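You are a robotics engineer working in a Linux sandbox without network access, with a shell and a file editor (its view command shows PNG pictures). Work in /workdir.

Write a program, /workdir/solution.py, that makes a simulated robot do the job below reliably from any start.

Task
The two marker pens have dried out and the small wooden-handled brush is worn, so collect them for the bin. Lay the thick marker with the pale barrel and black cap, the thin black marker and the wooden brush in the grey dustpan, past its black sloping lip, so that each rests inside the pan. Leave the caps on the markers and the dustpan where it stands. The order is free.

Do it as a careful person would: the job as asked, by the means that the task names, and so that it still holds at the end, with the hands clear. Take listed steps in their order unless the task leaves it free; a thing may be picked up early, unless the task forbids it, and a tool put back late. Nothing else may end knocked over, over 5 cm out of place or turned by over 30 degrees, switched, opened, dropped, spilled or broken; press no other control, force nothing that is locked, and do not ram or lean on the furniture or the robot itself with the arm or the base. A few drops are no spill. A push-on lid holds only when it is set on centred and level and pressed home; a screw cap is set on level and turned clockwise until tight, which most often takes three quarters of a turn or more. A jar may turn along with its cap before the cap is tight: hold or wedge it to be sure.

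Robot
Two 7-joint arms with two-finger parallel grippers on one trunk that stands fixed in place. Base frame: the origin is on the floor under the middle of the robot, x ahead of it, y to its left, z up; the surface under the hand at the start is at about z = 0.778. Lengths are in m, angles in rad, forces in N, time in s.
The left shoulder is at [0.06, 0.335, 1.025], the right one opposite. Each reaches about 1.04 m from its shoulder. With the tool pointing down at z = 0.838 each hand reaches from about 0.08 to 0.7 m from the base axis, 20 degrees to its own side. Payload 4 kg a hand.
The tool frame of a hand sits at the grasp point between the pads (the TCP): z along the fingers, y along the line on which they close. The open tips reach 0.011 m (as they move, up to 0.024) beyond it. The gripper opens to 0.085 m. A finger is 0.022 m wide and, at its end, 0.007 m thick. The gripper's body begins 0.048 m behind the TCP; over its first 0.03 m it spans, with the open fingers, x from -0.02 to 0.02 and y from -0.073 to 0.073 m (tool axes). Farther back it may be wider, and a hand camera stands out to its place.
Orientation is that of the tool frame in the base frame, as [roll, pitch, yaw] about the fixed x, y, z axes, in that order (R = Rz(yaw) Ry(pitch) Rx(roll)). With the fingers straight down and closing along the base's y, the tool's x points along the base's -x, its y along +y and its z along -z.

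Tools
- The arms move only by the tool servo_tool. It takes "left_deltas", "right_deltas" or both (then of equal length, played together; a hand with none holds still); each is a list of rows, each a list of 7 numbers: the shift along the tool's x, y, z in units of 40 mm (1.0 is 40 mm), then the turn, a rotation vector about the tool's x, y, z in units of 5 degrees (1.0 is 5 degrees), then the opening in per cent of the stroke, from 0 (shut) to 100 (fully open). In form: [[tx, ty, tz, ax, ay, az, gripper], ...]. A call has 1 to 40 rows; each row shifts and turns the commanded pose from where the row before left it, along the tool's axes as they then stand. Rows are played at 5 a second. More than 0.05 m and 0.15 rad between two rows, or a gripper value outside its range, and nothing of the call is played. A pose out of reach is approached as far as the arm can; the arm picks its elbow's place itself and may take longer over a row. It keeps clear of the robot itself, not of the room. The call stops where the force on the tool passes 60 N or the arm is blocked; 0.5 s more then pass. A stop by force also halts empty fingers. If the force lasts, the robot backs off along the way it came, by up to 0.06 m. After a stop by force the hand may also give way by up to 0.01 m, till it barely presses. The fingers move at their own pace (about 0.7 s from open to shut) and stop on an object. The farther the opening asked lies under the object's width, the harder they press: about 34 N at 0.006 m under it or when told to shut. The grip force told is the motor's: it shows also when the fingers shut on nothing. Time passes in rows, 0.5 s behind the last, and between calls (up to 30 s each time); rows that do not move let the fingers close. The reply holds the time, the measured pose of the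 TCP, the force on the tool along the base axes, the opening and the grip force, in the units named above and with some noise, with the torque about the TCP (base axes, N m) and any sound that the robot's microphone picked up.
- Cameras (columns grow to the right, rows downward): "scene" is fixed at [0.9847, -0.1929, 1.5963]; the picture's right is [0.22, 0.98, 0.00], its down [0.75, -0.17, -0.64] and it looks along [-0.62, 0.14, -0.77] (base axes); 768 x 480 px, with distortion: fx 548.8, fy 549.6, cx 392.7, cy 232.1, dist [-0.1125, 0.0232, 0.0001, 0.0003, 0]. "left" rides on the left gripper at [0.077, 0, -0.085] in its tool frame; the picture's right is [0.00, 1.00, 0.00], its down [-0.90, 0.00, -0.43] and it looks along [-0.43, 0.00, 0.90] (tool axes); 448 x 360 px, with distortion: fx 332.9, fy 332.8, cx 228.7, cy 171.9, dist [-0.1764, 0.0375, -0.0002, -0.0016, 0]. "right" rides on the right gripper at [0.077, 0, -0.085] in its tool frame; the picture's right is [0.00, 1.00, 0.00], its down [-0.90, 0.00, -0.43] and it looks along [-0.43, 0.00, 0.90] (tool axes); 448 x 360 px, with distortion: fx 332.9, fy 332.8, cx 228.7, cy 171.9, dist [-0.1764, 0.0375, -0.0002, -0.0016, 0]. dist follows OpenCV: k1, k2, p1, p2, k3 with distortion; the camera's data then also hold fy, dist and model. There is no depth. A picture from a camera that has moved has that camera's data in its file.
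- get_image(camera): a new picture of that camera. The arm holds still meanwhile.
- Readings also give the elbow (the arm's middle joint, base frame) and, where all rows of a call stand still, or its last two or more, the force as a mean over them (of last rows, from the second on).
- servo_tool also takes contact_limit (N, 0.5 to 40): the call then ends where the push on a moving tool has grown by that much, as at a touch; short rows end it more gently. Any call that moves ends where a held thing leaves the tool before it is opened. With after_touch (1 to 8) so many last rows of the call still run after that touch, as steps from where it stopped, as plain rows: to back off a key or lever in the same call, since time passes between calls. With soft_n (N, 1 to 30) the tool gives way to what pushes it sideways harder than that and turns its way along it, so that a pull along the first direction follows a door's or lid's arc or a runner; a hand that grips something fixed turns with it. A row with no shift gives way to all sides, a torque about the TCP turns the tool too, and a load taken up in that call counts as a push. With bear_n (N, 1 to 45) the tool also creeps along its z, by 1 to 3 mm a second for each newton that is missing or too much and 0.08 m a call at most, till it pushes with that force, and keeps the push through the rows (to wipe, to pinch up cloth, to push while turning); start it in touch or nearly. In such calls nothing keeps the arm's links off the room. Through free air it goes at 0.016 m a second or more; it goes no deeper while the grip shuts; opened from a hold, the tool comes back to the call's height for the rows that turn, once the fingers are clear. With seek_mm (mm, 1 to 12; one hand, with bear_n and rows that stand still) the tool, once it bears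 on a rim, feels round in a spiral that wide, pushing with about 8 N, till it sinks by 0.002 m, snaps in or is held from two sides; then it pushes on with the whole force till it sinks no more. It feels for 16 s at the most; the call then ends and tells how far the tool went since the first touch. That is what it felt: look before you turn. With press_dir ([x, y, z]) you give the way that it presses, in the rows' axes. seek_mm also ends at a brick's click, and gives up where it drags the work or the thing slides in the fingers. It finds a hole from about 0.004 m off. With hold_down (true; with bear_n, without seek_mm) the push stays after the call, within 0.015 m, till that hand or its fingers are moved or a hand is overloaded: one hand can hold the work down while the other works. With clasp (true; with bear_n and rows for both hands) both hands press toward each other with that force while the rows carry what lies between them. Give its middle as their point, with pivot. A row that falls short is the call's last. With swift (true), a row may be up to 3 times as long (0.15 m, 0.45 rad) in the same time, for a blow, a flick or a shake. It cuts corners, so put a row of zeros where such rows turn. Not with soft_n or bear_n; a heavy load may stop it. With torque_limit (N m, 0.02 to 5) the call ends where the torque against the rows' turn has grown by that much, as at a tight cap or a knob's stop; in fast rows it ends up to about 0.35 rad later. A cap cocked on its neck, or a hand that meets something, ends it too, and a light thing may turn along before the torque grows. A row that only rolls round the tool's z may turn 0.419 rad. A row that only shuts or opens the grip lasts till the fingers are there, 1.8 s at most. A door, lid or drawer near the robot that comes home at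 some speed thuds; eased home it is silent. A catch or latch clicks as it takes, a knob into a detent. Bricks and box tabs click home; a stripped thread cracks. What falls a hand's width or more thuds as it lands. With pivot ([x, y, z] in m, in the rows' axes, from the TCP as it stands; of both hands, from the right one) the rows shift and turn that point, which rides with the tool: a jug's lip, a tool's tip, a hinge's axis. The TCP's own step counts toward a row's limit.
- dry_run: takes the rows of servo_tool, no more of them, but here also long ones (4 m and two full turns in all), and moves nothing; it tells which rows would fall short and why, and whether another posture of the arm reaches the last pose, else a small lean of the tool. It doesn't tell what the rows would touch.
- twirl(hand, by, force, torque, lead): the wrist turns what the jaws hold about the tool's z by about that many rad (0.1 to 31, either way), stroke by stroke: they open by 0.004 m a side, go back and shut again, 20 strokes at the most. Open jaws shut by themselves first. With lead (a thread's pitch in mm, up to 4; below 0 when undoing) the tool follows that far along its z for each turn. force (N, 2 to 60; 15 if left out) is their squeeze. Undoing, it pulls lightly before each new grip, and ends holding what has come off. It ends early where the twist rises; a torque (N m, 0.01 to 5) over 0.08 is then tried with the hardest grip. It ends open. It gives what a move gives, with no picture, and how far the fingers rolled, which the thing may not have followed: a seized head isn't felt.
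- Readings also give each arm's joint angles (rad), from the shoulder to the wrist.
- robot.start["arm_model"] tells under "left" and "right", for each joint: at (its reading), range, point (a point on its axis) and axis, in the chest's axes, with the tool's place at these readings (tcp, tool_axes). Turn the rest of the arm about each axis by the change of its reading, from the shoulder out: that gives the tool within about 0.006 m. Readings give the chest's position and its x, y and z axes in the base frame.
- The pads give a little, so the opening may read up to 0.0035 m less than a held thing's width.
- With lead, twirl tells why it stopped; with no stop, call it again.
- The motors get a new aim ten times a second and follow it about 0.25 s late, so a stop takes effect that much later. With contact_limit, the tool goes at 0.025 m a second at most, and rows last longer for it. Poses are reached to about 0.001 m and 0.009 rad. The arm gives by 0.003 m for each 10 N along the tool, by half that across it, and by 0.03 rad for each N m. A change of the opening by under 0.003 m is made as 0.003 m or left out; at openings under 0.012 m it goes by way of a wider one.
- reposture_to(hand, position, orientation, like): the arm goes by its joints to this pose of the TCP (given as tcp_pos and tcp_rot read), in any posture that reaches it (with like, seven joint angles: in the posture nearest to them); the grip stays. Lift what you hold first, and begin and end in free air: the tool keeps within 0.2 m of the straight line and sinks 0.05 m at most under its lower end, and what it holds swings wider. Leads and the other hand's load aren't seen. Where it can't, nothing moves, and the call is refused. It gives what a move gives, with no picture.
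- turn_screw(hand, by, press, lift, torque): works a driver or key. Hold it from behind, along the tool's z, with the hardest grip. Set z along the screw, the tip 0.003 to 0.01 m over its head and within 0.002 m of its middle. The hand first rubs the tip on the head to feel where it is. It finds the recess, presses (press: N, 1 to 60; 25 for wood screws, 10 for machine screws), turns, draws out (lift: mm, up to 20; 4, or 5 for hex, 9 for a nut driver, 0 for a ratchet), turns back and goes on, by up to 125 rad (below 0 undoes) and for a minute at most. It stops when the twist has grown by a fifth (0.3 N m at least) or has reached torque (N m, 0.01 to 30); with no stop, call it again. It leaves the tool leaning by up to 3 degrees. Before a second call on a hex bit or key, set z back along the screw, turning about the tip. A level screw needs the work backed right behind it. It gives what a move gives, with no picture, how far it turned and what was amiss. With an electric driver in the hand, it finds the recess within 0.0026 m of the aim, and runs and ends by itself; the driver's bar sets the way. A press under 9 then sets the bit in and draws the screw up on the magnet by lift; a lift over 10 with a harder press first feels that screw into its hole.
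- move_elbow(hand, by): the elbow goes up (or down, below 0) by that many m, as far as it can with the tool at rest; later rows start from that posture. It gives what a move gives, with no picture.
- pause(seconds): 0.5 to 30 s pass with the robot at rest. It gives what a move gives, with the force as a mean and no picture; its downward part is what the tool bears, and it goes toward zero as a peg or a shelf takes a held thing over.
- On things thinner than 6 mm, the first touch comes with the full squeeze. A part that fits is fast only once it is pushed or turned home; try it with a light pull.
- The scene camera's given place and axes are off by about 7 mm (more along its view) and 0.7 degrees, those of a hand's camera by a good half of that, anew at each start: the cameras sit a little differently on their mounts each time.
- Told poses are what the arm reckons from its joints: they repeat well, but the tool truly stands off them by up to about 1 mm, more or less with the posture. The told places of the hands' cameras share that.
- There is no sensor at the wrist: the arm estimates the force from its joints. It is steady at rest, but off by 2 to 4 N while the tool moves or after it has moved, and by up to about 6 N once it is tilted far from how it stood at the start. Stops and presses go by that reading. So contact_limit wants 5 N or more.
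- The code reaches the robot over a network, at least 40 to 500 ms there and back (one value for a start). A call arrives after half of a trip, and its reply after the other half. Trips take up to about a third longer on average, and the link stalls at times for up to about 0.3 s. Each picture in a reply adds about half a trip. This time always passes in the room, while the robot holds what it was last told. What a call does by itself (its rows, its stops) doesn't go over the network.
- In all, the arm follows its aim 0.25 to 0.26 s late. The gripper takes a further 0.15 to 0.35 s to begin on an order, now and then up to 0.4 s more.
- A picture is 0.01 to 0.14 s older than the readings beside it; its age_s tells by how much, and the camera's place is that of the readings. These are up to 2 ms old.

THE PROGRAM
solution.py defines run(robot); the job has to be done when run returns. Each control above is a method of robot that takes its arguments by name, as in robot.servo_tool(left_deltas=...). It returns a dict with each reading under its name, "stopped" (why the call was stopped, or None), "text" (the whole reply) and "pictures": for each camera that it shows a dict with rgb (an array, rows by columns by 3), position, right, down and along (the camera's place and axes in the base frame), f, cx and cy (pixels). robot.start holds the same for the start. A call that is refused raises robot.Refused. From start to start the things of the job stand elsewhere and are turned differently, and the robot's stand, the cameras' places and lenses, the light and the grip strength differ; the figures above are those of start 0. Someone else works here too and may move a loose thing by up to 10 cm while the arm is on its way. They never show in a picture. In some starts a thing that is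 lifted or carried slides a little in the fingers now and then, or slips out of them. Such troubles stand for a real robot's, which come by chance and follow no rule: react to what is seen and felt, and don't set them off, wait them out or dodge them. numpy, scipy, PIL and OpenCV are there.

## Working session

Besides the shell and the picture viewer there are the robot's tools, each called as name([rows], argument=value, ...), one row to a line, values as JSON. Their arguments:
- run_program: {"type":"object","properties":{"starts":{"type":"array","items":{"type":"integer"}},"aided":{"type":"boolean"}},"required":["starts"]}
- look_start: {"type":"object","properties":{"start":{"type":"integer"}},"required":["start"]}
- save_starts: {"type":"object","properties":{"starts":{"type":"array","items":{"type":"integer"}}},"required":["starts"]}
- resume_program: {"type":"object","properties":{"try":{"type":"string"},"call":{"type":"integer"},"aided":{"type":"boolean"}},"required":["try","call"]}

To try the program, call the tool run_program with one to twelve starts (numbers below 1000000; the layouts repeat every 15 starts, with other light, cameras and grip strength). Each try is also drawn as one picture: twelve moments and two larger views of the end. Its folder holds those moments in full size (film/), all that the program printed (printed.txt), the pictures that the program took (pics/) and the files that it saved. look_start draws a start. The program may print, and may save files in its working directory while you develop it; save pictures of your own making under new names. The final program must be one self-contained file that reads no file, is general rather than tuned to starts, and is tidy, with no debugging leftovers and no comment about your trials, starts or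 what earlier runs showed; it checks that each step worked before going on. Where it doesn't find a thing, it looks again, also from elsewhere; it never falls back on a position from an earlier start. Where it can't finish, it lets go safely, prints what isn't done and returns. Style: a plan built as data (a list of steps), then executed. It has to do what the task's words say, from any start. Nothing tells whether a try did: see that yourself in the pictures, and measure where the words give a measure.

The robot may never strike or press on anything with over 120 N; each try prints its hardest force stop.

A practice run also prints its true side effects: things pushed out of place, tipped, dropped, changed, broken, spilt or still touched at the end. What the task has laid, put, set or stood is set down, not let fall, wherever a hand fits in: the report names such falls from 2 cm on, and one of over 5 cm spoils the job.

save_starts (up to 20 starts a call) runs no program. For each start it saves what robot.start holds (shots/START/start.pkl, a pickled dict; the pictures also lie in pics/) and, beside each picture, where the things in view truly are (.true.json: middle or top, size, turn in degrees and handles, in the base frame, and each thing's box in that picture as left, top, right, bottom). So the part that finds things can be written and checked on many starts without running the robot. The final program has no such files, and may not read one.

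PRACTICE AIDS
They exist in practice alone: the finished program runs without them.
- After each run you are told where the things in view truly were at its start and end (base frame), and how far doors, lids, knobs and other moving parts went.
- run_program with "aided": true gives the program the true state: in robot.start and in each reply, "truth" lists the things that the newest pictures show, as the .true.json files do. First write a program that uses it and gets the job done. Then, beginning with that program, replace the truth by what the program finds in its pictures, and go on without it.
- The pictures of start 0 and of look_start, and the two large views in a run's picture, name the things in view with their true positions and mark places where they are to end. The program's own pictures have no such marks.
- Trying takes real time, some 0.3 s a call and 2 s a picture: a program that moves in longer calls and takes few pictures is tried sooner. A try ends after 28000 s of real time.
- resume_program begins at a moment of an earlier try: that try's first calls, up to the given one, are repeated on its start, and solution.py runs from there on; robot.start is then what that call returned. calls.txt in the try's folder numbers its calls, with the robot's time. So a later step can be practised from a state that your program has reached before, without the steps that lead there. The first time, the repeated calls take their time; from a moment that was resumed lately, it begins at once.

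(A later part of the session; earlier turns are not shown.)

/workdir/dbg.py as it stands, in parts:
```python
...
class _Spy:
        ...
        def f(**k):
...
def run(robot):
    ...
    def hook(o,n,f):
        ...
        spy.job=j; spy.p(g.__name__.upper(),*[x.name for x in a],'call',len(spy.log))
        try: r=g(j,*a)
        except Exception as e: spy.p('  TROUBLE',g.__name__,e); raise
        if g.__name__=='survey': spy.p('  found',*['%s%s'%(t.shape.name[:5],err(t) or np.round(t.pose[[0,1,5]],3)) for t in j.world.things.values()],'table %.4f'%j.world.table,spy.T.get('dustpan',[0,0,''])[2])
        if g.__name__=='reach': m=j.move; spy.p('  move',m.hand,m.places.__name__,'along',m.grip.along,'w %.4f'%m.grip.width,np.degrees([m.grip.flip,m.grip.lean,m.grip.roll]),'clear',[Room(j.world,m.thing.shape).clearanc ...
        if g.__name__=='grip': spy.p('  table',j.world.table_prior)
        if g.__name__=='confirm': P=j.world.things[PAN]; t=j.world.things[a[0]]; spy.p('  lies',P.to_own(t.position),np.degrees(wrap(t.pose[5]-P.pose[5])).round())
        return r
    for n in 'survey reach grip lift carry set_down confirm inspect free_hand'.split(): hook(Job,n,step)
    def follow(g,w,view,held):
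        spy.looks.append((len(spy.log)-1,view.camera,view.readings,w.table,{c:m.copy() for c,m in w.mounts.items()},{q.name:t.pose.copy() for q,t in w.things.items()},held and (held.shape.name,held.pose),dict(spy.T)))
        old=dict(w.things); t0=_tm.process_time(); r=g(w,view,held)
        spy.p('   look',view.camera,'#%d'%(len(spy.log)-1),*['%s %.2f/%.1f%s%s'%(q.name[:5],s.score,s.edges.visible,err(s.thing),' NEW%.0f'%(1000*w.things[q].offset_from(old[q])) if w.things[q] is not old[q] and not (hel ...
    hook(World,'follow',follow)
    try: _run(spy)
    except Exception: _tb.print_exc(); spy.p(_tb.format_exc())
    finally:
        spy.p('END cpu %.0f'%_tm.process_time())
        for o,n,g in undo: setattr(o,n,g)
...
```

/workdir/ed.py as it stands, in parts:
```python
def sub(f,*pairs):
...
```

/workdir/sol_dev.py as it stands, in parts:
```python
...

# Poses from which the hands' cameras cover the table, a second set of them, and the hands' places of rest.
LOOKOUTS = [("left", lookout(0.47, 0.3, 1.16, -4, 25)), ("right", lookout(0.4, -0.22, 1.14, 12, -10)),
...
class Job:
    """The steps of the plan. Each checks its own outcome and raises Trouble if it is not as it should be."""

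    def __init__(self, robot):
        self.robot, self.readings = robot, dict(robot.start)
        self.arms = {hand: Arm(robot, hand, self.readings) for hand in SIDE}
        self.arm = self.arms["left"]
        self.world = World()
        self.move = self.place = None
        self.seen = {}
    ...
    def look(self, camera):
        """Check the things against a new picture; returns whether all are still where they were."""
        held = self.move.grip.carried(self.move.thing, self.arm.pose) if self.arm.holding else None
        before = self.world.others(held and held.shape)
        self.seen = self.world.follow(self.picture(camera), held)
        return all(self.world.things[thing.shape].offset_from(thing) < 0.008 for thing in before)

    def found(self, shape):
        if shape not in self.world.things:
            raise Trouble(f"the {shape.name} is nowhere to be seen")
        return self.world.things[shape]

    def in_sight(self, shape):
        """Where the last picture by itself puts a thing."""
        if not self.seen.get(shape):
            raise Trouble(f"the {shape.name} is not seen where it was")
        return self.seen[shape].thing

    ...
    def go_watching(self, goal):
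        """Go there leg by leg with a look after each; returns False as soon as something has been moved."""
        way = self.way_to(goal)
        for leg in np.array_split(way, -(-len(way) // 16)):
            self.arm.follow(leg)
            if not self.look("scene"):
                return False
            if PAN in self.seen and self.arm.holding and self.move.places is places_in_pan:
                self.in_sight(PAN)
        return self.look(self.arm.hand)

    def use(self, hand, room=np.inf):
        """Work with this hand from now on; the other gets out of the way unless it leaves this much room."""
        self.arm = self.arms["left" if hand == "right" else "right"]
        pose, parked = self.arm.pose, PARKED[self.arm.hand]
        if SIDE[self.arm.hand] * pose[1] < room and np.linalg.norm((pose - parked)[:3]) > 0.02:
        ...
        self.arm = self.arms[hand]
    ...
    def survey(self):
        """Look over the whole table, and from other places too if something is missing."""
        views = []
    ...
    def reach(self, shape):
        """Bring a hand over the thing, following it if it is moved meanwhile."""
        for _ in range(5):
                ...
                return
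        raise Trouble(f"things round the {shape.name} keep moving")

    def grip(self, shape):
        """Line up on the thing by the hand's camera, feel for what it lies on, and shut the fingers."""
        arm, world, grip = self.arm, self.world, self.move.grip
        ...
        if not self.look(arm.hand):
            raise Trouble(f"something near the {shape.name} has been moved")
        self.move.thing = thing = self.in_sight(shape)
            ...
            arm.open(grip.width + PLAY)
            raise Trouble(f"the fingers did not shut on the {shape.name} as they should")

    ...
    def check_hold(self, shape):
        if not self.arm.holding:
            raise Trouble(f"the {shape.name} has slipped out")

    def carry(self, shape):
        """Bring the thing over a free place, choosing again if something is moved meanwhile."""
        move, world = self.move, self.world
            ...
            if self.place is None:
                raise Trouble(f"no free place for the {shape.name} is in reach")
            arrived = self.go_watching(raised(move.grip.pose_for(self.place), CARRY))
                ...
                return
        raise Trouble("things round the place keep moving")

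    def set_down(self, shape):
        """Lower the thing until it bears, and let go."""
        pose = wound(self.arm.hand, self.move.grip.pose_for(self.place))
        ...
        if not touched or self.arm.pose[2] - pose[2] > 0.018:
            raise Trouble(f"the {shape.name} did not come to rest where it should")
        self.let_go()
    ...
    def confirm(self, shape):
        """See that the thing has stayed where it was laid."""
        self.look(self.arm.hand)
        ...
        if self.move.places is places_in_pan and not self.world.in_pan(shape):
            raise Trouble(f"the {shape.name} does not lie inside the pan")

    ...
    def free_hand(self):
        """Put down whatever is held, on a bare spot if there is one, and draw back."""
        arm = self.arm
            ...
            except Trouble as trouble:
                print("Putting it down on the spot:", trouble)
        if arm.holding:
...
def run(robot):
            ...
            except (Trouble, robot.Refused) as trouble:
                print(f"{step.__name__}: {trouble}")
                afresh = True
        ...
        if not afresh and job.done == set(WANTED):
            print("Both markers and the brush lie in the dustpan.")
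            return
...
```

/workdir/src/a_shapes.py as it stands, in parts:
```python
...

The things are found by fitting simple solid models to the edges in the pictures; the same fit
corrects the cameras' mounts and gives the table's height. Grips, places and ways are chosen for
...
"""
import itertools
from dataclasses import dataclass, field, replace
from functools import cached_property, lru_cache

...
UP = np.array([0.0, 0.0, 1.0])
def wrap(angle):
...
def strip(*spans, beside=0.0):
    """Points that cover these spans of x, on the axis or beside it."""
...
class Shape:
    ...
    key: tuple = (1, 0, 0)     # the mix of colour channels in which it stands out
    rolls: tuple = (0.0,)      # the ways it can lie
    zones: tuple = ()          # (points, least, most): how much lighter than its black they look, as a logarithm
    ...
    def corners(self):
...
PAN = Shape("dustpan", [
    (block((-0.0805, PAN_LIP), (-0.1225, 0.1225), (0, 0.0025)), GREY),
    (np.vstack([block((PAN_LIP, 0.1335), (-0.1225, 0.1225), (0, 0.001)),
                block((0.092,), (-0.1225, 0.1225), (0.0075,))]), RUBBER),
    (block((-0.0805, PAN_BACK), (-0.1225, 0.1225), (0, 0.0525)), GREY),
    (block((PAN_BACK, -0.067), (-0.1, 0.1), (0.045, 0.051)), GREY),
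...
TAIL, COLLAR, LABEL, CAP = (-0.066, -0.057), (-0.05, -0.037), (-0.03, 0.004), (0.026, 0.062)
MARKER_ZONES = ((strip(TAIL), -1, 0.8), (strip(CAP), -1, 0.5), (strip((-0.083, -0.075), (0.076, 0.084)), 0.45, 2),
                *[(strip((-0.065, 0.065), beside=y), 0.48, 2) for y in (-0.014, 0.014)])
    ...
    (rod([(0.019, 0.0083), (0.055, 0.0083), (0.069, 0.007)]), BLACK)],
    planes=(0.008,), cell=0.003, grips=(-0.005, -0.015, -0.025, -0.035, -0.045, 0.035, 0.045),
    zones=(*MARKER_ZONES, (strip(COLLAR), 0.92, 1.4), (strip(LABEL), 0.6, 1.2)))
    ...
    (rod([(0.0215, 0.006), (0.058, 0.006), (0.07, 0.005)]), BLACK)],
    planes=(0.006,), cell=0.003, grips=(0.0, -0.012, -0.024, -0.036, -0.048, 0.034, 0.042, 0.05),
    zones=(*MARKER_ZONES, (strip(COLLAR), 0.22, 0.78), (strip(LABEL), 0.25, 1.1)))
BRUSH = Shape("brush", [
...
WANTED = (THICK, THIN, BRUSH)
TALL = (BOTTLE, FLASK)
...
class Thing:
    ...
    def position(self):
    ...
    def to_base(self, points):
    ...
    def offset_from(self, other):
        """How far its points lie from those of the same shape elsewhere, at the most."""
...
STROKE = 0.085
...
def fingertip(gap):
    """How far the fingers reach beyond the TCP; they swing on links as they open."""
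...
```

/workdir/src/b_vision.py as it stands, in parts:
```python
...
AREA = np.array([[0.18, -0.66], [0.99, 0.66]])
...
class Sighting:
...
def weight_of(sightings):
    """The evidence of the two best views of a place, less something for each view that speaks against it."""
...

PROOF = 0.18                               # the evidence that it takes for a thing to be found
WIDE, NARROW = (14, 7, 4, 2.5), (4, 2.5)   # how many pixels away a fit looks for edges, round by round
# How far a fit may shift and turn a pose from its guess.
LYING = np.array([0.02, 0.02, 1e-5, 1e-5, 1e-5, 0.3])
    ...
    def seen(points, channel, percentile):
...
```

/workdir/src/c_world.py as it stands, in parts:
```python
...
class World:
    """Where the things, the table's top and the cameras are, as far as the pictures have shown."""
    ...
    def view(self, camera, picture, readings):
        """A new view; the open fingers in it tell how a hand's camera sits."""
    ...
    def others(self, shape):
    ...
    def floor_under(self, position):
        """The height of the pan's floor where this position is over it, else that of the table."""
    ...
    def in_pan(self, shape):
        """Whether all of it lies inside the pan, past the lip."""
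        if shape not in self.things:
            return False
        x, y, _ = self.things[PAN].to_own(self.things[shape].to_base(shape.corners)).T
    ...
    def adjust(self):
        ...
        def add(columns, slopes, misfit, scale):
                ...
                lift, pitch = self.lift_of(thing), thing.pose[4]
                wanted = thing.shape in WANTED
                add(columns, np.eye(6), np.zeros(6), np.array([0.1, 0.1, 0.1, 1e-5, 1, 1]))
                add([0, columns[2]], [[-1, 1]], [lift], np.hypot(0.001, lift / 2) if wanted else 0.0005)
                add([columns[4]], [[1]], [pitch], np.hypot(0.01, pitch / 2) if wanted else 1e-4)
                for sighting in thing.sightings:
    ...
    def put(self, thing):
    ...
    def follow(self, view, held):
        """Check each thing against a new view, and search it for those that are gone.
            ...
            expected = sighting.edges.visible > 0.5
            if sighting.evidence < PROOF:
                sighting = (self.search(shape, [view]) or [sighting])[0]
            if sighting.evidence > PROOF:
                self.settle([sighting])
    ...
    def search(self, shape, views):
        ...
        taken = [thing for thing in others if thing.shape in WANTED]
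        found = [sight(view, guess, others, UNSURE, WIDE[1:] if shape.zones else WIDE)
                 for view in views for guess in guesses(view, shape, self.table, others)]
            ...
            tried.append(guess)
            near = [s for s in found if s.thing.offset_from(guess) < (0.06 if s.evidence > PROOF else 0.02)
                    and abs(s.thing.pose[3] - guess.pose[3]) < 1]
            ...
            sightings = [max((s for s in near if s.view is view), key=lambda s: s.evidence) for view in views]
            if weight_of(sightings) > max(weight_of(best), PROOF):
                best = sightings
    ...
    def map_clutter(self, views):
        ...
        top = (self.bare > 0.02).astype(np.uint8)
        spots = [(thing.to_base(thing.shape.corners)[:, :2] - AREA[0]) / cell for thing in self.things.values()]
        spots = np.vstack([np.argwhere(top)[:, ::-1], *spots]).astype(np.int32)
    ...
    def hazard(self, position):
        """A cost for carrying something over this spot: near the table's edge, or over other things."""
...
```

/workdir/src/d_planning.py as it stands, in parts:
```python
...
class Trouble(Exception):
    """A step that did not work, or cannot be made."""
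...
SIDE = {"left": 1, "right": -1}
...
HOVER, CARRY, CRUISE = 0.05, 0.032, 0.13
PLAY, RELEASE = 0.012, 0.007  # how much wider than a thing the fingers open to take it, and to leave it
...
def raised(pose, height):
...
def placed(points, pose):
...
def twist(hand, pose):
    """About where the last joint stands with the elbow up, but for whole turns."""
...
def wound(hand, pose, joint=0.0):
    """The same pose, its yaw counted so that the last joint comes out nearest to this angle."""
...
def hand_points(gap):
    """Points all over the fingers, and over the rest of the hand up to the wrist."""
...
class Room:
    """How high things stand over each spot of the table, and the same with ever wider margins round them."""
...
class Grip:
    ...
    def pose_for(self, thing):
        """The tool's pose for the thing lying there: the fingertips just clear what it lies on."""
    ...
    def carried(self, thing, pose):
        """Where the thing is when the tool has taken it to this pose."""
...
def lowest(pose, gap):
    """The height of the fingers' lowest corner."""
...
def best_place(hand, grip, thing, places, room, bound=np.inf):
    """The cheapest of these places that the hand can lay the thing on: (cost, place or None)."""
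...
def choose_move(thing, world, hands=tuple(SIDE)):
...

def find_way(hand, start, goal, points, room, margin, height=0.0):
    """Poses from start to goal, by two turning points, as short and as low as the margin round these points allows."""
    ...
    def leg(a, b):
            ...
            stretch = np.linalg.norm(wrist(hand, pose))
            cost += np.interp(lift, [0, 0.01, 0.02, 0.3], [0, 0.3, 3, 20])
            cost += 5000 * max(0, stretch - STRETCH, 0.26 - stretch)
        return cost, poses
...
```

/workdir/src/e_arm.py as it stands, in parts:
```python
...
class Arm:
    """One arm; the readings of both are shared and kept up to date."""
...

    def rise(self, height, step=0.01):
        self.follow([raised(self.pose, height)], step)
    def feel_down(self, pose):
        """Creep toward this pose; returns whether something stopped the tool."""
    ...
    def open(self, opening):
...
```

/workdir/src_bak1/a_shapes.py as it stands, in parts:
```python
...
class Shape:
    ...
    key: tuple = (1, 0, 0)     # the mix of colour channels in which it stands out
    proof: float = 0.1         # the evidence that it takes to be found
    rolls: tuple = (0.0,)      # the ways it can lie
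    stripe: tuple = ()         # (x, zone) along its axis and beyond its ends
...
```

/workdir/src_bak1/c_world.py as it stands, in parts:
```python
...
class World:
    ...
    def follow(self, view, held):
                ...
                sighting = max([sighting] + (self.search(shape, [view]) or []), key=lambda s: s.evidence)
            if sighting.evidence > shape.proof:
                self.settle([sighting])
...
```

View /workdir/v/a.png

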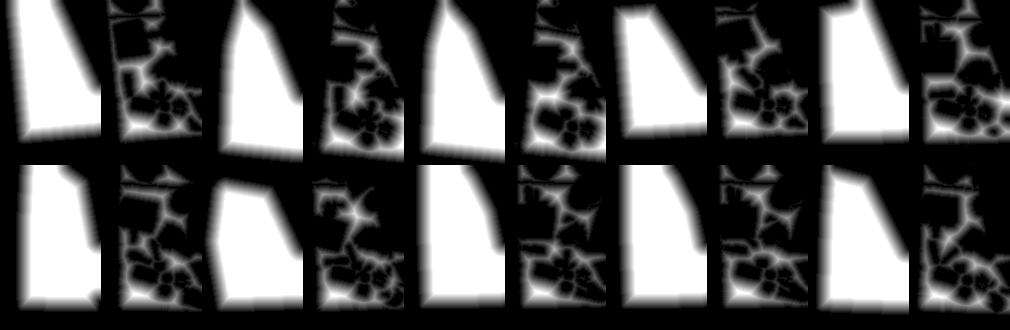

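```bash
cd /workdir && python3 - <<'E'
from ed import sub
sub('src/a_shapes.py',
'''    rolls: tuple = (0.0,) ''','''    proof: float = 0.1         # the evidence that it takes to be found
    rolls: tuple = (0.0,) ''',
'(strip(CAP), -1, 0.5)','(strip(CAP), -1, 0.33)',
'(strip(COLLAR), 0.22, 0.78)','(strip(COLLAR), 0.32, 0.78)',
'planes=(0.008,), cell=0.003,','planes=(0.008,), cell=0.003, proof=0.18,',
'planes=(0.006,), cell=0.003,','planes=(0.006,), cell=0.003, proof=0.18,')
sub('src/b_vision.py','''PROOF = 0.18                               # the evidence that it takes for a thing to be found
WIDE, NARROW = (14, 7, 4, 2.5), (4, 2.5)   # how many pixels away a fit looks for edges, round by round
''','''# How many pixels away a fit looks for edges, round by round.
WIDE, NEAR, NARROW = (14, 7, 4, 2.5), (7, 4, 2.5), (4, 2.5)
''')
sub('src/c_world.py','WIDE[1:]','NEAR','''            if sighting.evidence < PROOF:''','''            if sighting.evidence < 0.2:''',
'sighting.evidence > PROOF','sighting.evidence > shape.proof','s.evidence > PROOF else','s.evidence > 0.15 else','weight_of(best), PROOF','weight_of(best), shape.proof',
'''        spots = [(thing.to_base(thing.shape.corners)[:, :2] - AREA[0]) / cell for thing in self.things.values()]''',
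'''        spots = [(thing.position[:2] - AREA[0]) / cell for thing in self.things.values()]''',
'''                wanted = thing.shape in WANTED
''','''                wanted, slack = thing.shape in WANTED, spread / 2 if len(thing.sightings) > 1 else 1
''',
'np.hypot(0.001, lift / 2) if wanted','np.hypot(0.001 * slack, lift / 2) if wanted',
'np.hypot(0.01, pitch / 2) if wanted','np.hypot(0.01 * slack, pitch / 2) if wanted')

sub('src/d_planning.py',
'''def find_way(hand, start, goal, points, room, margin, height=0.0):''','''def find_way(hand, start, goal, points, room, margin, height=0.0, hazard=lambda position: 0):''',
'''            cost += np.interp(lift, [0, 0.01, 0.02, 0.3], [0, 0.3, 3, 20])
''','''            cost += np.interp(lift, [0, 0.01, 0.02, 0.3], [0, 0.3, 2, 20]) + hazard(pose[:3])
''')
sub('src/e_arm.py',
'''    def rise(''','''    def straighten(self):
        """Bring the arm into its usual posture, elbow up, if it is far from it; the tool keeps its pose."""
        usual = [0.0, 0.35, -0.5, 1.4, 0.15, 1.5, float(wrap(twist(self.hand, self.pose)))]
        joints = self.readings[self.hand + "_joint angles"]
        if joints[1] < 0 or abs(np.subtract(joints, usual)).max() > 1.4:
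            reply = self.robot.reposture_to(hand=self.hand, position=self.readings[self.hand + "_tcp_pos"],
                                            orientation=self.readings[self.hand + "_tcp_rot"], like=usual)
            self.readings.update(reply)
            if reply["stopped"]:
                raise Trouble(reply["stopped"])

    def rise(''')
E
cat > src/f_job.py <<'E'


# ---------------------------------------------------------------- the job

def lookout(x, y, z, lean, yaw):
    return np.array([x, y, z, 0, np.radians(lean), np.radians(yaw)])


# Poses from which the hands' cameras cover the table, a second set of them, and the hands' places of rest.
LOOKOUTS = [("left", lookout(0.47, 0.3, 1.16, -4, 25)), ("right", lookout(0.4, -0.22, 1.14, 12, -10)),
            ("left", lookout(0.44, 0.12, 1.12, 8, 5)), ("left", lookout(0.59, 0.13, 1.09, 0, 80))]
OTHER_LOOKOUTS = [("left", lookout(0.55, 0.3, 1.12, 15, 180)), ("left", lookout(0.5, 0.0, 1.1, 15, 240)),
                  ("right", lookout(0.56, -0.2, 1.1, 10, -80)), ("right", lookout(0.42, -0.42, 1.14, 15, -170))]
HOME = dict(LOOKOUTS[:2])
PARKED = {"left": lookout(0.36, 0.62, 1.15, 0, 100), "right": lookout(0.36, -0.62, 1.15, 0, -100)}
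TRIES = 6  # how often the steps for one thing may fail before it is given up


class Job:
    """The steps of the plan. Each checks its own outcome and raises Trouble if it is not as it should be."""

    def __init__(self, robot):
        self.robot, self.readings = robot, dict(robot.start)
        self.arms = {hand: Arm(robot, hand, self.readings) for hand in SIDE}
        self.arm = self.arms["left"]
        self.world = World()
        self.move = self.place = None
        self.seen = {}
        self.laid = set()

    @property
    def done(self):
        """What has been laid in the pan and is still there. What has only fallen into it is laid anew."""
        return {shape for shape in self.laid if self.world.in_pan(shape)}

    # -------- looking

    def picture(self, camera):
        picture = self.robot.get_image(camera=camera)["pictures"][camera]
        return self.world.view(camera, picture, dict(self.readings))

    def look(self, camera):
        """Check the things against a new picture; returns whether all are still where they were."""
        held = self.move.grip.carried(self.move.thing, self.arm.pose) if self.arm.holding else None
        before = self.world.others(held and held.shape)
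        self.seen = self.world.follow(self.picture(camera), held)
        return all(self.world.things[thing.shape].offset_from(thing) < 0.008 for thing in before)

    def found(self, shape):
        if shape not in self.world.things:
            raise Trouble(f"the {shape.name} is nowhere to be seen")
        return self.world.things[shape]

    def in_sight(self, shape):
        """Where the last picture by itself puts a thing."""
        if not self.seen.get(shape):
            raise Trouble(f"the {shape.name} is not seen where it was")
        return self.seen[shape].thing

    # -------- getting about

    def way_to(self, goal):
        """A clear way for the hand; with a load, a low one that leaves it room to sag in the fingers."""
        arm, move, world = self.arm, self.move, self.world
        points = np.vstack(hand_points(arm.gap))
        if not arm.holding:
            return find_way(arm.hand, arm.pose, goal, points, Room(world), 0.03, height=world.table + CRUISE)
        load = move.grip.load(move.thing)
        points = np.vstack([points, load + np.ptp(move.thing.shape.corners[:, 2]) * UP])
        return find_way(arm.hand, arm.pose, goal, points, Room(world, move.thing.shape), 0.018, hazard=world.hazard)

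    def go_watching(self, goal):
        """Go there leg by leg with a look after each; returns False as soon as something has been moved."""
        way = self.way_to(goal)
        for leg in np.array_split(way, -(-len(way) // 16)):
            self.arm.follow(leg)
            if not self.look("scene"):
                return False
        return self.look(self.arm.hand)

    def use(self, hand, room=np.inf):
        """Work with this hand from now on; the other gets out of the way unless it leaves this much room."""
        self.arm = self.arms["left" if hand == "right" else "right"]
        pose, parked = self.arm.pose, PARKED[self.arm.hand]
        if SIDE[self.arm.hand] * pose[1] < room and np.linalg.norm((pose - parked)[:3]) > 0.02:
            self.arm.follow(self.way_to(parked))
        self.arm = self.arms[hand]

    # -------- the steps

    def free_hand(self):
        """Put down whatever is held, on a bare spot if there is one, and draw back."""
        arm = self.arm
        if arm.holding:
            self.move.places = places_on_table
            try:
                self.carry(self.move.thing.shape)
            except Trouble as trouble:
                print("Putting it down on the spot:", trouble)
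        if arm.holding:
            arm.feel_down(raised(arm.pose, self.world.table - arm.pose[2]))
            self.let_go()
        arm.follow(self.way_to(HOME[arm.hand]))

    def survey(self):
        """Look over the whole table, and from other places too if something is missing."""
        views = []
        for lookouts in (LOOKOUTS, OTHER_LOOKOUTS):
            for count, (hand, pose) in enumerate(lookouts):
                self.use(hand, room=0.33 - SIDE[hand] * pose[1])
                self.arm.follow(self.way_to(pose))
                if pose is HOME[hand]:
                    self.arm.straighten()
                if self.arm.opening < STROKE:
                    self.arm.open(STROKE)
                views += [self.picture(camera) for camera in ([hand, "scene"] if count == 1 else [hand])]
            self.world.survey(views)
            if all(shape in self.world.things for shape in (PAN, *TALL, *WANTED)):
                break
        self.found(PAN)

    def reach(self, shape):
        """Bring a hand over the thing, following it if it is moved meanwhile."""
        for _ in range(5):
            self.move = move = choose_move(self.found(shape), self.world)
            self.use(move.hand)
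            opening = move.grip.width + PLAY
            if opening > self.arm.gap + 0.005 and self.arm.pose[2] < self.world.table + CRUISE:
                self.arm.follow(self.way_to(HOME[move.hand]))
            self.arm.open(opening)
            if self.go_watching(raised(move.grip.pose_for(move.thing), HOVER)):
                return
        raise Trouble(f"things round the {shape.name} keep moving")

    def grip(self, shape):
        """Line up on the thing by the hand's camera, feel for what it lies on, and shut the fingers."""
        arm, world, grip = self.arm, self.world, self.move.grip
        arm.follow([raised(wound(arm.hand, grip.pose_for(self.in_sight(shape))), shape.hover)], step=0.012)
        if not self.look(arm.hand):
            raise Trouble(f"something near the {shape.name} has been moved")
        self.move.thing = thing = self.in_sight(shape)
        pose = wound(arm.hand, grip.pose_for(thing))
        arm.follow([raised(pose, shape.hover - 0.003)], step=0.005)
        floor = world.floor_under(placed(fingertip(arm.gap) * UP, pose))
        propped_up = lowest(pose, arm.gap) - shape.spare > floor + 0.006
        if arm.feel_down(raised(pose, -shape.spare - (0.004 if propped_up else 0.009))):
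            if arm.pose[2] - pose[2] > 0.006:
                raise Trouble(f"the fingers met something before they were round the {shape.name}")
            error = lowest(arm.pose, arm.gap) - floor
            if floor == world.table and abs(error) < 0.005 and not propped_up:
                world.table_prior = (world.table + error, 0.0007)
            arm.rise(fingertip(grip.width) - fingertip(arm.gap) + shape.spare)
        self.laid.discard(shape)
        arm.open(0)
        if not arm.holding or abs(arm.gap - grip.width) > 0.005:
            arm.open(grip.width + PLAY)
            raise Trouble(f"the fingers did not shut on the {shape.name} as they should")

    def lift(self, shape):
        self.arm.rise(CARRY, step=0.006)
        self.check_hold(shape)

    def check_hold(self, shape):
        if not self.arm.holding:
            raise Trouble(f"the {shape.name} has slipped out")

    def carry(self, shape):
        """Bring the thing over a free place, choosing again if something is moved meanwhile."""
        move, world = self.move, self.world
        for _ in range(5):
            places = move.places(move.thing, world)
            _, self.place = best_place(move.hand, move.grip, move.thing, places, Room(world, shape))
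            if self.place is None:
                raise Trouble(f"no free place for the {shape.name} is in reach")
            arrived = self.go_watching(raised(move.grip.pose_for(self.place), CARRY))
            self.check_hold(shape)
            if arrived:
                return
        raise Trouble("things round the place keep moving")

    def set_down(self, shape):
        """Lower the thing until it bears, and let go."""
        pose = wound(self.arm.hand, self.move.grip.pose_for(self.place))
        touched = self.arm.feel_down(raised(pose, -0.01))
        self.check_hold(shape)
        if not touched or self.arm.pose[2] - pose[2] > CARRY - 0.004:
            raise Trouble(f"the {shape.name} did not come to rest where it should")
        self.let_go()
        self.world.put(self.place)
        self.laid.add(shape)

    def let_go(self):
        self.arm.open(max(self.arm.gap, self.move.grip.width) + RELEASE)
        self.arm.rise(0.065)

    def confirm(self, shape):
        """See that the thing has stayed where it was laid."""
        self.look(self.arm.hand)
        self.in_sight(shape)
        if self.move.places is places_in_pan and not self.world.in_pan(shape):
            raise Trouble(f"the {shape.name} does not lie inside the pan")

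    def inspect(self):
        """Take the hand away, and see from above that the pan and what was laid in it are in place."""
        self.arm.follow(self.way_to(HOME[self.arm.hand]))
        self.look("scene")
        from_afar = self.seen
        self.use("right", room=0.2)
        self.arm.follow(self.way_to(lookout(*self.found(PAN).position + 0.25 * UP, 12, -40)))
        self.look("right")
        for shape in (PAN, *self.done):
            if not from_afar.get(shape):
                self.in_sight(shape)


# ---------------------------------------------------------------- the plan

BEGIN = [Job.free_hand, Job.survey]
FOR_EACH_THING = [Job.reach, Job.grip, Job.lift, Job.carry, Job.set_down, Job.confirm]
FINISH = [Job.inspect]


def make_plan(shapes):
    """The steps that bring these things into the pan, each as a method of Job and the thing it is about."""
    return ([(step, ()) for step in BEGIN]
            + [(step, (shape,)) for shape in shapes for step in FOR_EACH_THING]
            + [(step, ()) for step in FINISH])


def execute(job, plan):
    """Make the steps that are still needed; returns the one that failed, if any did."""
    settled = set()
    for step, about in plan:
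        if settled.intersection(about):
            continue
        try:
            step(job, *about)
        except (Trouble, job.robot.Refused) as trouble:
            print(f"{step.__name__}: {trouble}")
            return step, about
        if step is Job.survey:
            settled = job.done
    return None


def run(robot):
    job, failures = Job(robot), Counter()
    for _ in range(TRIES * len(WANTED)):
        shapes = [shape for shape in WANTED if failures[shape,] < TRIES]
        failed = execute(job, make_plan(sorted(shapes, key=lambda shape: failures[shape,] // 3)))
        if failed:
            failures[failed[1]] += 1
        if failures[()] == TRIES or not failed and job.done.issuperset(shapes):
            break
    if failed:
        execute(job, [(Job.free_hand, ())])
    missing = [shape.name for shape in WANTED if not job.world.in_pan(shape)]
    print(f"Not in the dustpan: {', '.join(missing)}." if missing else "Both markers and the brush lie in the dustpan.")
E
python3 - <<'E'
from ed import sub
sub('src/a_shapes.py','import itertools\n','import itertools\nfrom collections import Counter\n')
sub('src/c_world.py','        if shape not in self.things:\n            return False','        if shape not in self.things or PAN not in self.things:\n            return False')
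sub('dbg.py',"""free_hand'.split(): hook(Job,n,step)
""","""free_hand'.split(): hook(Job,n,step)
    for l in (BEGIN,FOR_EACH_THING,FINISH): l[:]=[getattr(Job,f.__name__) for f in l]
""")
E
sh build.sh debug; python3 t10.py '008_start8' '009_start10[248]'
```

```text
008_start8:0 8s brush e1 z14/14 p-0/0 w0.97 | thick e1 z8/7 p-0/-2 w0.85 | thin  e3 z6/5 p-0/-2 w0.84 |
008_start8:1 8s brush e2 z14/14 p0/0 w0.96 | thick e2 z12/11 p0/-1 w0.75 | thin  e3 z9/9 p-0/-1 w0.64 |
008_start8:2 8s brush e3 z18/18 p-0/0 w0.85 | thick e2 z12/11 p0/-1 w0.76 | thin  e3 z9/9 p-0/-1 w0.65 |
009_start102:0 8s flask e1 w0.23 brush e1 z13/14 p0/0 w0.92 | thick e2 z8/8 p-0/-1 w0.53 | thin  e3 z6/6 p-0/-1 w0.97 |
009_start102:1 8s flask e1 w0.23 brush e2 z14/14 p0/0 w0.91 | thick e3 z8/8 p-0/-1 w0.68 | thin  e4 z9/9 p-0/-2 w0.79 |
009_start102:2 8s flask e1 w0.22 brush e1 z13/14 p0/0 w0.84 | thick e4 z19/21 p6/7 w0.75 | thin  e3 z9/9 p-0/-2 w0.26 |
009_start104:0 8s brush e2 z14/14 p-0/0 w0.83 | thick e2 z8/7 p-0/-1 w0.94 | thin  e2 z6/5 p-0/-1 w0.98 |
009_start104:1 8s brush e2 z15/14 p-0/0 w0.85 | thick e2 z12/11 p0/-1 w0.83 | thin  e221 z6/5 p0/-0 w0.61 |
009_start108:0 8s brush e1 z14/14 p0/0 w0.99 | thick e1 z8/7 p-0/-1 w0.98 | thin  e2 z6/5 p-0/-1 w0.99 |
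009_start108:1 8s brush e1 z13/14 p0/0 w0.99 | thick e2 z12/11 p-0/-1 w0.78 | thin  e3 z6/8 p0/2 w0.34 |
009_start108:2 8s brush e1 z13/14 p0/0 w0.98 | thick e2 z12/11 p-0/-1 w0.78 | thin  e3 z6/8 p0/2 w0.41 |[ WARN:0@49.222] global loadsave.cpp:1063 imwrite_ Unsupported depth image for selected encoder is fallbacked to CV_8U.
```

run_program(starts=[102,107,108,109,105,106,112,113], aided=true)

```text
start 102: the program ran to its end; ended at 227 s after 93 calls; force stops 0; side effects: none; picture: runs/011_start102/film.png
truly, at the start (base frame, m): thick marker middle [0.654, 0.053, 0.794], turned 4.0 degrees; dustpan top [0.402, -0.342, 0.791], turned -104.0 degrees; thin marker middle [0.658, 0.131, 0.792], turned -126.0 degrees; suede brush middle [0.518, -0.039, 0.8], turned 43.0 degrees; bottle cap middle [0.675, 0.174, 0.958], turned -93.0 degrees; mobile phone middle [0.504, 0.154, 0.791], turned -77.0 degrees; flask cap middle [0.664, 0.269, 0.991], turned -93.0 degrees; earbud case lid middle [0.604, 0.087, 0.804], turned to -0.0 degrees (shut 0.0, open 105.0); drinking bottle middle [0.675, 0.174, 0.872], turned -93.0 degrees; earbud case middle [0.604, 0.087, 0.793], turned -93.0 degrees; thin marker cap middle [0.617, 0.162, 0.793], turned -126.0 degrees; vacuum flask middle [0.664, 0.269, 0.883], turned -93.0 degrees; thick marker cap middle [0.651, 0.102, 0.795], turned 4.0 degrees; dustpan middle [0.411, -0.305, 0.818], turned -104.0 degrees; peanut middle [0.755, 0.15, 0.793], turned -63.0 degrees; peanut middle [0.765, 0.18, 0.793], turned -23.0 degrees
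truly, at the end (base frame, m): thick marker middle [0.412, -0.33, 0.797], turned 75.0 degrees; dustpan top [0.402, -0.342, 0.791], turned -104.0 degrees; thin marker middle [0.377, -0.357, 0.795], turned 77.0 degrees; suede brush middle [0.403, -0.403, 0.804], turned -14.0 degrees; dustpan middle [0.411, -0.305, 0.818], turned -104.0 degrees; thick marker cap middle [0.364, -0.318, 0.799], turned 75.0 degrees; thin marker cap middle [0.427, -0.369, 0.797], turned 77.0 degrees; top boot upper from the left pile of two middle [0.438, -0.667, 0.861]; bottom boot upper from the left pile of two middle [0.439, -0.667, 0.853]; tie cord middle [0.598, -0.565, 0.78]; single boot upper from beside the row middle [0.71, -0.121, 0.84]; innermost boot upper from the row middle [0.784, -0.445, 0.831]; second boot upper from the row middle [0.794, -0.446, 0.842]
truly, parts that move: earbud case lid turns from 0 (shut) to 105 (open) degrees: -0 at the start, -0 to -0 on the way, -0 at the end
Both markers and the brush lie in the dustpan.

start 107: the program ran to its end; ended at 689 s after 207 calls; force stops 0; side effects: none; picture: runs/011_start107/film.png
truly, at the start (base frame, m): thick marker middle [0.654, 0.114, 0.786], turned 5.0 degrees; dustpan top [0.37, -0.137, 0.783], turned 104.0 degrees; thin marker middle [0.655, 0.193, 0.783], turned -125.0 degrees; suede brush middle [0.456, 0.108, 0.792], turned -2.0 degrees; flask cap middle [0.658, 0.331, 0.983], turned -92.0 degrees; bottle cap middle [0.671, 0.236, 0.95], turned -92.0 degrees; dustpan middle [0.379, -0.173, 0.81], turned 104.0 degrees; vacuum flask middle [0.658, 0.331, 0.875], turned -92.0 degrees; mobile phone middle [0.501, 0.212, 0.783], turned -76.0 degrees; drinking bottle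 middle [0.671, 0.236, 0.864], turned -92.0 degrees; thin marker cap middle [0.614, 0.223, 0.785], turned -125.0 degrees; earbud case lid middle [0.603, 0.148, 0.796], turned to -0.0 degrees (shut 0.0, open 105.0); earbud case middle [0.603, 0.147, 0.785], turned -92.0 degrees; thick marker cap middle [0.649, 0.164, 0.787], turned 5.0 degrees; single boot upper from beside the row middle [0.714, -0.058, 0.832]; peanut middle [0.755, 0.275, 0.785], turned 47.0 degrees
truly, at the end (base frame, m): thick marker middle [0.392, -0.029, 0.792], turned 119.0 degrees; dustpan top [0.37, -0.137, 0.783], turned 104.0 degrees; thin marker middle [0.371, -0.124, 0.787], turned -75.0 degrees; suede brush middle [0.357, -0.086, 0.796], turned 14.0 degrees; dustpan middle [0.379, -0.173, 0.81], turned 104.0 degrees; thin marker cap middle [0.322, -0.137, 0.789], turned -75.0 degrees; thick marker cap middle [0.436, -0.006, 0.79], turned 119.0 degrees; single boot upper from beside the row middle [0.714, -0.058, 0.832]; earbud case lid middle [0.603, 0.148, 0.796], turned to -0.0 degrees (shut 0.0, open 105.0); earbud case middle [0.603, 0.147, 0.785], turned -92.0 degrees; flask cap middle [0.658, 0.331, 0.983], turned -92.0 degrees; mobile phone middle [0.501, 0.212, 0.783], turned -76.0 degrees
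truly, parts that move: earbud case lid turns from 0 (shut) to 105 (open) degrees: -0 at the start, -0 to -0 on the way, -0 at the end
carry: stopped in row 6 (left hand): the held thing left the tool; the commanded pose is now the measured one
reach: the thick marker is nowhere to be seen
reach: the thick marker is nowhere to be seen
reach: the thick marker is nowhere to be seen
reach: the thick marker is nowhere to be seen
reach: the thick marker is nowhere to be seen
Not in the dustpan: thick marker.

start 108: the program ran to its end; ended at 353 s after 153 calls; force stops 0; side effects: none; picture: runs/011_start108/film.png
truly, at the start (base frame, m): thick marker middle [0.667, 0.093, 0.795], turned 6.0 degrees; dustpan top [0.422, -0.218, 0.793], turned 89.0 degrees; thin marker middle [0.668, 0.172, 0.793], turned -124.0 degrees; suede brush middle [0.403, 0.012, 0.802], turned 7.0 degrees; dustpan middle [0.421, -0.256, 0.819], turned 89.0 degrees; flask cap middle [0.669, 0.31, 0.992], turned -91.0 degrees; bottle cap middle [0.683, 0.215, 0.96], turned -91.0 degrees; mobile phone middle [0.513, 0.189, 0.792], turned -75.0 degrees; vacuum flask middle [0.669, 0.31, 0.885], turned -91.0 degrees; drinking bottle middle [0.683, 0.215, 0.874], turned -91.0 degrees; earbud case lid middle [0.616, 0.126, 0.806], turned to -0.0 degrees (shut 0.0, open 105.0); thin marker cap middle [0.626, 0.201, 0.794], turned -124.0 degrees; earbud case middle [0.616, 0.126, 0.794], turned -91.0 degrees; single boot upper from beside the row middle [0.729, -0.078, 0.841]; thick marker cap middle [0.662, 0.142, 0.796], turned 6.0 degrees
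truly, at the end (base frame, m): thick marker middle [0.414, -0.236, 0.799], turned 88.0 degrees; dustpan top [0.422, -0.218, 0.793], turned 89.0 degrees; thin marker middle [0.415, -0.207, 0.797], turned 88.0 degrees; suede brush middle [0.419, -0.164, 0.806], turned -2.0 degrees; dustpan middle [0.421, -0.256, 0.819], turned 89.0 degrees; thick marker cap middle [0.464, -0.236, 0.799], turned 88.0 degrees; thin marker cap middle [0.466, -0.208, 0.797], turned 88.0 degrees; flask cap middle [0.669, 0.31, 0.992], turned -91.0 degrees; bottle cap middle [0.683, 0.215, 0.96], turned -91.0 degrees; vacuum flask middle [0.669, 0.31, 0.885], turned -91.0 degrees; drinking bottle middle [0.683, 0.215, 0.874], turned -91.0 degrees; mobile phone middle [0.513, 0.189, 0.792], turned -75.0 degrees; single boot upper from beside the row middle [0.729, -0.078, 0.841]; earbud case lid middle [0.616, 0.126, 0.806], turned to -0.0 degrees (shut 0.0, open 105.0); earbud case middle [0.616, 0.126, 0.794], turned -91.0 degrees
truly, parts that move: earbud case lid turns from 0 (shut) to 105 (open) degrees: -0 at the start, -0 to -0 on the way, -0 at the end
carry: stopped in row 5 (left hand): the held thing left the tool; the commanded pose is now the measured one
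carry: stopped in row 12 (left hand): the held thing left the tool; the commanded pose is now the measured one
grip: the thin marker is not seen where it was
Both markers and the brush lie in the dustpan.

start 109: the program ran to its end; ended at 382 s after 140 calls; force stops 0; side effects: marker thin was dropped, not set down; thin marker was let fall 7 cm into its place; picture: runs/011_start109/film.png
truly, at the start (base frame, m): thick marker middle [0.635, 0.137, 0.792], turned 10.0 degrees; dustpan top [0.413, -0.273, 0.79], turned -83.0 degrees; thin marker middle [0.63, 0.215, 0.79], turned -120.0 degrees; suede brush middle [0.382, 0.036, 0.799], turned -107.0 degrees; flask cap middle [0.622, 0.353, 0.989], turned -87.0 degrees; bottle cap middle [0.643, 0.259, 0.957], turned -87.0 degrees; vacuum flask middle [0.622, 0.353, 0.882], turned -87.0 degrees; drinking bottle middle [0.643, 0.259, 0.871], turned -87.0 degrees; mobile phone middle [0.474, 0.222, 0.79], turned -71.0 degrees; thin marker cap middle [0.587, 0.241, 0.792], turned -120.0 degrees; earbud case lid middle [0.582, 0.166, 0.803], turned to -0.0 degrees (shut 0.0, open 105.0); dustpan middle [0.409, -0.235, 0.817], turned -83.0 degrees; earbud case middle [0.582, 0.165, 0.791], turned -87.0 degrees; thick marker cap middle [0.626, 0.185, 0.794], turned 10.0 degrees; peanut middle [0.722, 0.305, 0.791], turned 52.0 degrees; peanut middle [0.725, 0.244, 0.791], turned -57.0 degrees
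truly, at the end (base frame, m): thick marker middle [0.404, -0.26, 0.796], turned -95.0 degrees; dustpan top [0.413, -0.273, 0.79], turned -83.0 degrees; thin marker middle [0.426, -0.215, 0.793], turned 82.0 degrees; suede brush middle [0.421, -0.327, 0.803], turned -173.0 degrees; flask cap middle [0.622, 0.353, 0.989], turned -87.0 degrees; dustpan middle [0.409, -0.235, 0.817], turned -83.0 degrees; thick marker cap middle [0.454, -0.263, 0.797], turned -95.0 degrees; thin marker cap middle [0.476, -0.223, 0.795], turned 82.0 degrees; bottle cap middle [0.643, 0.259, 0.957], turned -87.0 degrees; vacuum flask middle [0.622, 0.353, 0.882], turned -87.0 degrees; drinking bottle middle [0.643, 0.259, 0.871], turned -87.0 degrees; mobile phone middle [0.474, 0.222, 0.79], turned -71.0 degrees; top boot upper from the left pile of two middle [0.496, -0.602, 0.86]; bottom boot upper from the left pile of two middle [0.497, -0.602, 0.851]; earbud case lid middle [0.582, 0.166, 0.803], turned to -0.0 degrees (shut 0.0, open 105.0); tie cord middle [0.644, -0.483, 0.778]
truly, parts that move: earbud case lid turns from 0 (shut) to 105 (open) degrees: -0 at the start, -0 to -0 on the way, -0 at the end
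carry: stopped in row 10 (left hand): the held thing left the tool; the commanded pose is now the measured one
reach: no clear way to take the thin marker
reach: no clear way to take the thin marker
reach: no clear way to take the thin marker
reach: no clear way to take the thin marker
reach: no clear way to take the thin marker
Both markers and the brush lie in the dustpan.

start 105: the program ran to its end; ended at 533 s after 227 calls; force stops 0; side effects: none; picture: runs/011_start105/film.png
truly, at the start (base frame, m): thick marker middle [0.664, 0.07, 0.795], turned 2.0 degrees; dustpan top [0.437, -0.348, 0.792], turned 172.0 degrees; thin marker middle [0.67, 0.149, 0.793], turned -128.0 degrees; suede brush middle [0.399, 0.02, 0.801], turned -101.0 degrees; dustpan middle [0.474, -0.354, 0.819], turned 172.0 degrees; single boot upper from beside the row middle [0.714, -0.105, 0.841]; bottle cap middle [0.688, 0.19, 0.959], turned -95.0 degrees; mobile phone middle [0.517, 0.176, 0.792], turned -79.0 degrees; tie cord middle [0.588, -0.545, 0.781]; flask cap middle [0.681, 0.286, 0.992], turned -95.0 degrees; innermost boot upper from the row middle [0.778, -0.431, 0.832]; second boot upper from the row middle [0.788, -0.433, 0.843]; third boot upper from the row middle [0.8, -0.434, 0.855]; earbud case lid middle [0.615, 0.106, 0.805], turned to -0.0 degrees (shut 0.0, open 105.0); top boot upper from the left pile of two middle [0.425, -0.642, 0.862]; fourth boot upper from the row middle [0.813, -0.436, 0.867]
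truly, at the end (base frame, m): thick marker middle [0.451, -0.358, 0.798], turned -10.0 degrees; dustpan top [0.437, -0.348, 0.792], turned 172.0 degrees; thin marker middle [0.418, -0.354, 0.796], turned 172.0 degrees; suede brush middle [0.392, -0.118, 0.801], turned 153.0 degrees; dustpan middle [0.474, -0.354, 0.819], turned 172.0 degrees; thick marker cap middle [0.46, -0.309, 0.8], turned -10.0 degrees; thin marker cap middle [0.426, -0.304, 0.798], turned 172.0 degrees; flask cap middle [0.681, 0.286, 0.992], turned -95.0 degrees; bottle cap middle [0.688, 0.19, 0.959], turned -95.0 degrees; top boot upper from the left pile of two middle [0.425, -0.642, 0.862]; bottom boot upper from the left pile of two middle [0.426, -0.643, 0.854]; tie cord middle [0.588, -0.545, 0.781]; vacuum flask middle [0.681, 0.286, 0.884], turned -95.0 degrees; drinking bottle middle [0.688, 0.19, 0.873], turned -95.0 degrees; mobile phone middle [0.517, 0.176, 0.792], turned -79.0 degrees; innermost boot upper from the row middle [0.778, -0.431, 0.832]
truly, parts that move: earbud case lid turns from 0 (shut) to 105 (open) degrees: -0 at the start, -0 to -0 on the way, -0 at the end
carry: stopped in row 13 (right hand): the held thing left the tool; the commanded pose is now the measured one
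grip: the fingers did not shut on the brush as they should
grip: the fingers did not shut on the brush as they should
grip: the fingers did not shut on the brush as they should
grip: the fingers did not shut on the brush as they should
carry: stopped in row 12 (left hand): the held thing left the tool; the commanded pose is now the measured one
Not in the dustpan: brush.

start 106: the program ran to its end; ended at 189 s after 92 calls; force stops 0; side effects: none; picture: runs/011_start106/film.png
truly, at the start (base frame, m): thick marker middle [0.711, 0.055, 0.779], turned 1.0 degrees; dustpan top [0.439, -0.233, 0.777], turned 84.0 degrees; thin marker middle [0.719, 0.134, 0.777], turned -129.0 degrees; suede brush middle [0.473, 0.03, 0.786], turned 154.0 degrees; flask cap middle [0.732, 0.271, 0.976], turned -96.0 degrees; bottle cap middle [0.738, 0.175, 0.944], turned -96.0 degrees; mobile phone middle [0.566, 0.164, 0.777], turned -80.0 degrees; dustpan middle [0.435, -0.271, 0.803], turned 84.0 degrees; vacuum flask middle [0.732, 0.271, 0.869], turned -96.0 degrees; drinking bottle middle [0.738, 0.175, 0.858], turned -96.0 degrees; thin marker cap middle [0.68, 0.166, 0.779], turned -129.0 degrees; earbud case lid middle [0.663, 0.092, 0.79], turned to -0.0 degrees (shut 0.0, open 105.0); earbud case middle [0.663, 0.092, 0.778], turned -96.0 degrees; thick marker cap middle [0.71, 0.105, 0.781], turned 1.0 degrees; single boot upper from beside the row middle [0.758, -0.121, 0.825]; peanut middle [0.824, 0.208, 0.778], turned 43.0 degrees
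truly, at the end (base frame, m): thick marker middle [0.428, -0.249, 0.783], turned -98.0 degrees; dustpan top [0.439, -0.233, 0.777], turned 84.0 degrees; thin marker middle [0.444, -0.218, 0.781], turned -96.0 degrees; suede brush middle [0.461, -0.181, 0.79], turned 173.0 degrees; dustpan middle [0.435, -0.271, 0.803], turned 84.0 degrees; thick marker cap middle [0.477, -0.255, 0.784], turned -98.0 degrees; thin marker cap middle [0.393, -0.212, 0.782], turned -96.0 degrees; flask cap middle [0.732, 0.271, 0.976], turned -96.0 degrees; bottle cap middle [0.738, 0.175, 0.944], turned -96.0 degrees; single boot upper from beside the row middle [0.758, -0.121, 0.825]; vacuum flask middle [0.732, 0.271, 0.869], turned -96.0 degrees; mobile phone middle [0.566, 0.164, 0.777], turned -80.0 degrees; drinking bottle middle [0.738, 0.175, 0.858], turned -96.0 degrees
truly, parts that move: earbud case lid turns from 0 (shut) to 105 (open) degrees: -0 at the start, -0 to -0 on the way, -0 at the end
Both markers and the brush lie in the dustpan.

start 112: the program ran to its end; ended at 188 s after 85 calls; force stops 0; side effects: none; picture: runs/011_start112/film.png
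truly, at the start (base frame, m): thick marker middle [0.729, 0.105, 0.792], turned 4.0 degrees; dustpan top [0.489, -0.255, 0.789], turned -92.0 degrees; thin marker middle [0.733, 0.184, 0.79], turned -126.0 degrees; suede brush middle [0.485, 0.093, 0.798], turned 170.0 degrees; mobile phone middle [0.579, 0.207, 0.789], turned -77.0 degrees; bottle cap middle [0.75, 0.226, 0.956], turned -93.0 degrees; flask cap middle [0.739, 0.321, 0.989], turned -93.0 degrees; drinking bottle middle [0.75, 0.226, 0.87], turned -93.0 degrees; earbud case lid middle [0.679, 0.14, 0.802], turned to -0.0 degrees (shut 0.0, open 105.0); vacuum flask middle [0.739, 0.321, 0.881], turned -93.0 degrees; thin marker cap middle [0.692, 0.214, 0.791], turned -126.0 degrees; earbud case middle [0.679, 0.139, 0.791], turned -93.0 degrees; dustpan middle [0.49, -0.217, 0.816], turned -92.0 degrees; thick marker cap middle [0.725, 0.154, 0.793], turned 4.0 degrees; peanut middle [0.83, 0.203, 0.791], turned -63.0 degrees; peanut middle [0.834, 0.264, 0.791], turned 46.0 degrees
truly, at the end (base frame, m): thick marker middle [0.496, -0.239, 0.795], turned 88.0 degrees; dustpan top [0.489, -0.255, 0.789], turned -92.0 degrees; thin marker middle [0.477, -0.272, 0.794], turned -91.0 degrees; suede brush middle [0.488, -0.31, 0.803], turned 179.0 degrees; dustpan middle [0.49, -0.217, 0.816], turned -92.0 degrees; thick marker cap middle [0.446, -0.237, 0.797], turned 88.0 degrees; thin marker cap middle [0.427, -0.271, 0.795], turned -91.0 degrees; top boot upper from the left pile of two middle [0.512, -0.614, 0.86]; tie cord middle [0.672, -0.512, 0.778]; bottom boot upper from the left pile of two middle [0.514, -0.614, 0.851]; single boot upper from beside the row middle [0.785, -0.069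, 0.838]; innermost boot upper from the row middle [0.858, -0.393, 0.829]; second boot upper from the row middle [0.869, -0.394, 0.84]
truly, parts that move: earbud case lid turns from 0 (shut) to 105 (open) degrees: -0 at the start, -0 to -0 on the way, -0 at the end
Both markers and the brush lie in the dustpan.

start 113: the program ran to its end; ended at 251 s after 96 calls; force stops 0; side effects: none; picture: runs/011_start113/film.png
truly, at the start (base frame, m): thick marker middle [0.716, 0.225, 0.796], turned 14.0 degrees; dustpan top [0.479, -0.154, 0.794], turned -175.0 degrees; thin marker middle [0.706, 0.304, 0.794], turned -116.0 degrees; suede brush middle [0.466, 0.129, 0.803], turned -91.0 degrees; dustpan middle [0.517, -0.151, 0.82], turned -175.0 degrees; flask cap middle [0.688, 0.44, 0.993], turned -84.0 degrees; bottle cap middle [0.715, 0.348, 0.961], turned -84.0 degrees; mobile phone middle [0.55, 0.3, 0.794], turned -68.0 degrees; drinking bottle middle [0.715, 0.348, 0.875], turned -84.0 degrees; vacuum flask middle [0.688, 0.44, 0.886], turned -84.0 degrees; earbud case lid middle [0.661, 0.251, 0.807], turned to -0.0 degrees (shut 0.0, open 105.0); thin marker cap middle [0.661, 0.327, 0.796], turned -116.0 degrees; earbud case middle [0.661, 0.251, 0.795], turned -84.0 degrees; thick marker cap middle [0.704, 0.273, 0.798], turned 14.0 degrees; single boot upper from beside the row middle [0.801, 0.064, 0.842]
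truly, at the end (base frame, m): thick marker middle [0.499, -0.162, 0.8], turned 3.0 degrees; dustpan top [0.479, -0.154, 0.794], turned -175.0 degrees; thin marker middle [0.465, -0.145, 0.798], turned -174.0 degrees; suede brush middle [0.426, -0.159, 0.807], turned -86.0 degrees; dustpan middle [0.517, -0.151, 0.82], turned -175.0 degrees; thick marker cap middle [0.495, -0.113, 0.801], turned 3.0 degrees; thin marker cap middle [0.46, -0.094, 0.799], turned -174.0 degrees; flask cap middle [0.688, 0.44, 0.993], turned -84.0 degrees; bottle cap middle [0.715, 0.348, 0.961], turned -84.0 degrees; mobile phone middle [0.55, 0.3, 0.794], turned -68.0 degrees; drinking bottle middle [0.715, 0.348, 0.875], turned -84.0 degrees; vacuum flask middle [0.688, 0.44, 0.886], turned -84.0 degrees; earbud case lid middle [0.661, 0.251, 0.807], turned to -0.0 degrees (shut 0.0, open 105.0); earbud case middle [0.661, 0.251, 0.795], turned -84.0 degrees; top boot upper from the left pile of two middle [0.627, -0.521, 0.864]; bottom boot upper from the left pile of two middle [0.628, -0.52, 0.855]
truly, parts that move: earbud case lid turns from 0 (shut) to 105 (open) degrees: -0 at the start, -0 to -0 on the way, -0 at the end
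Both markers and the brush lie in the dustpan.
```

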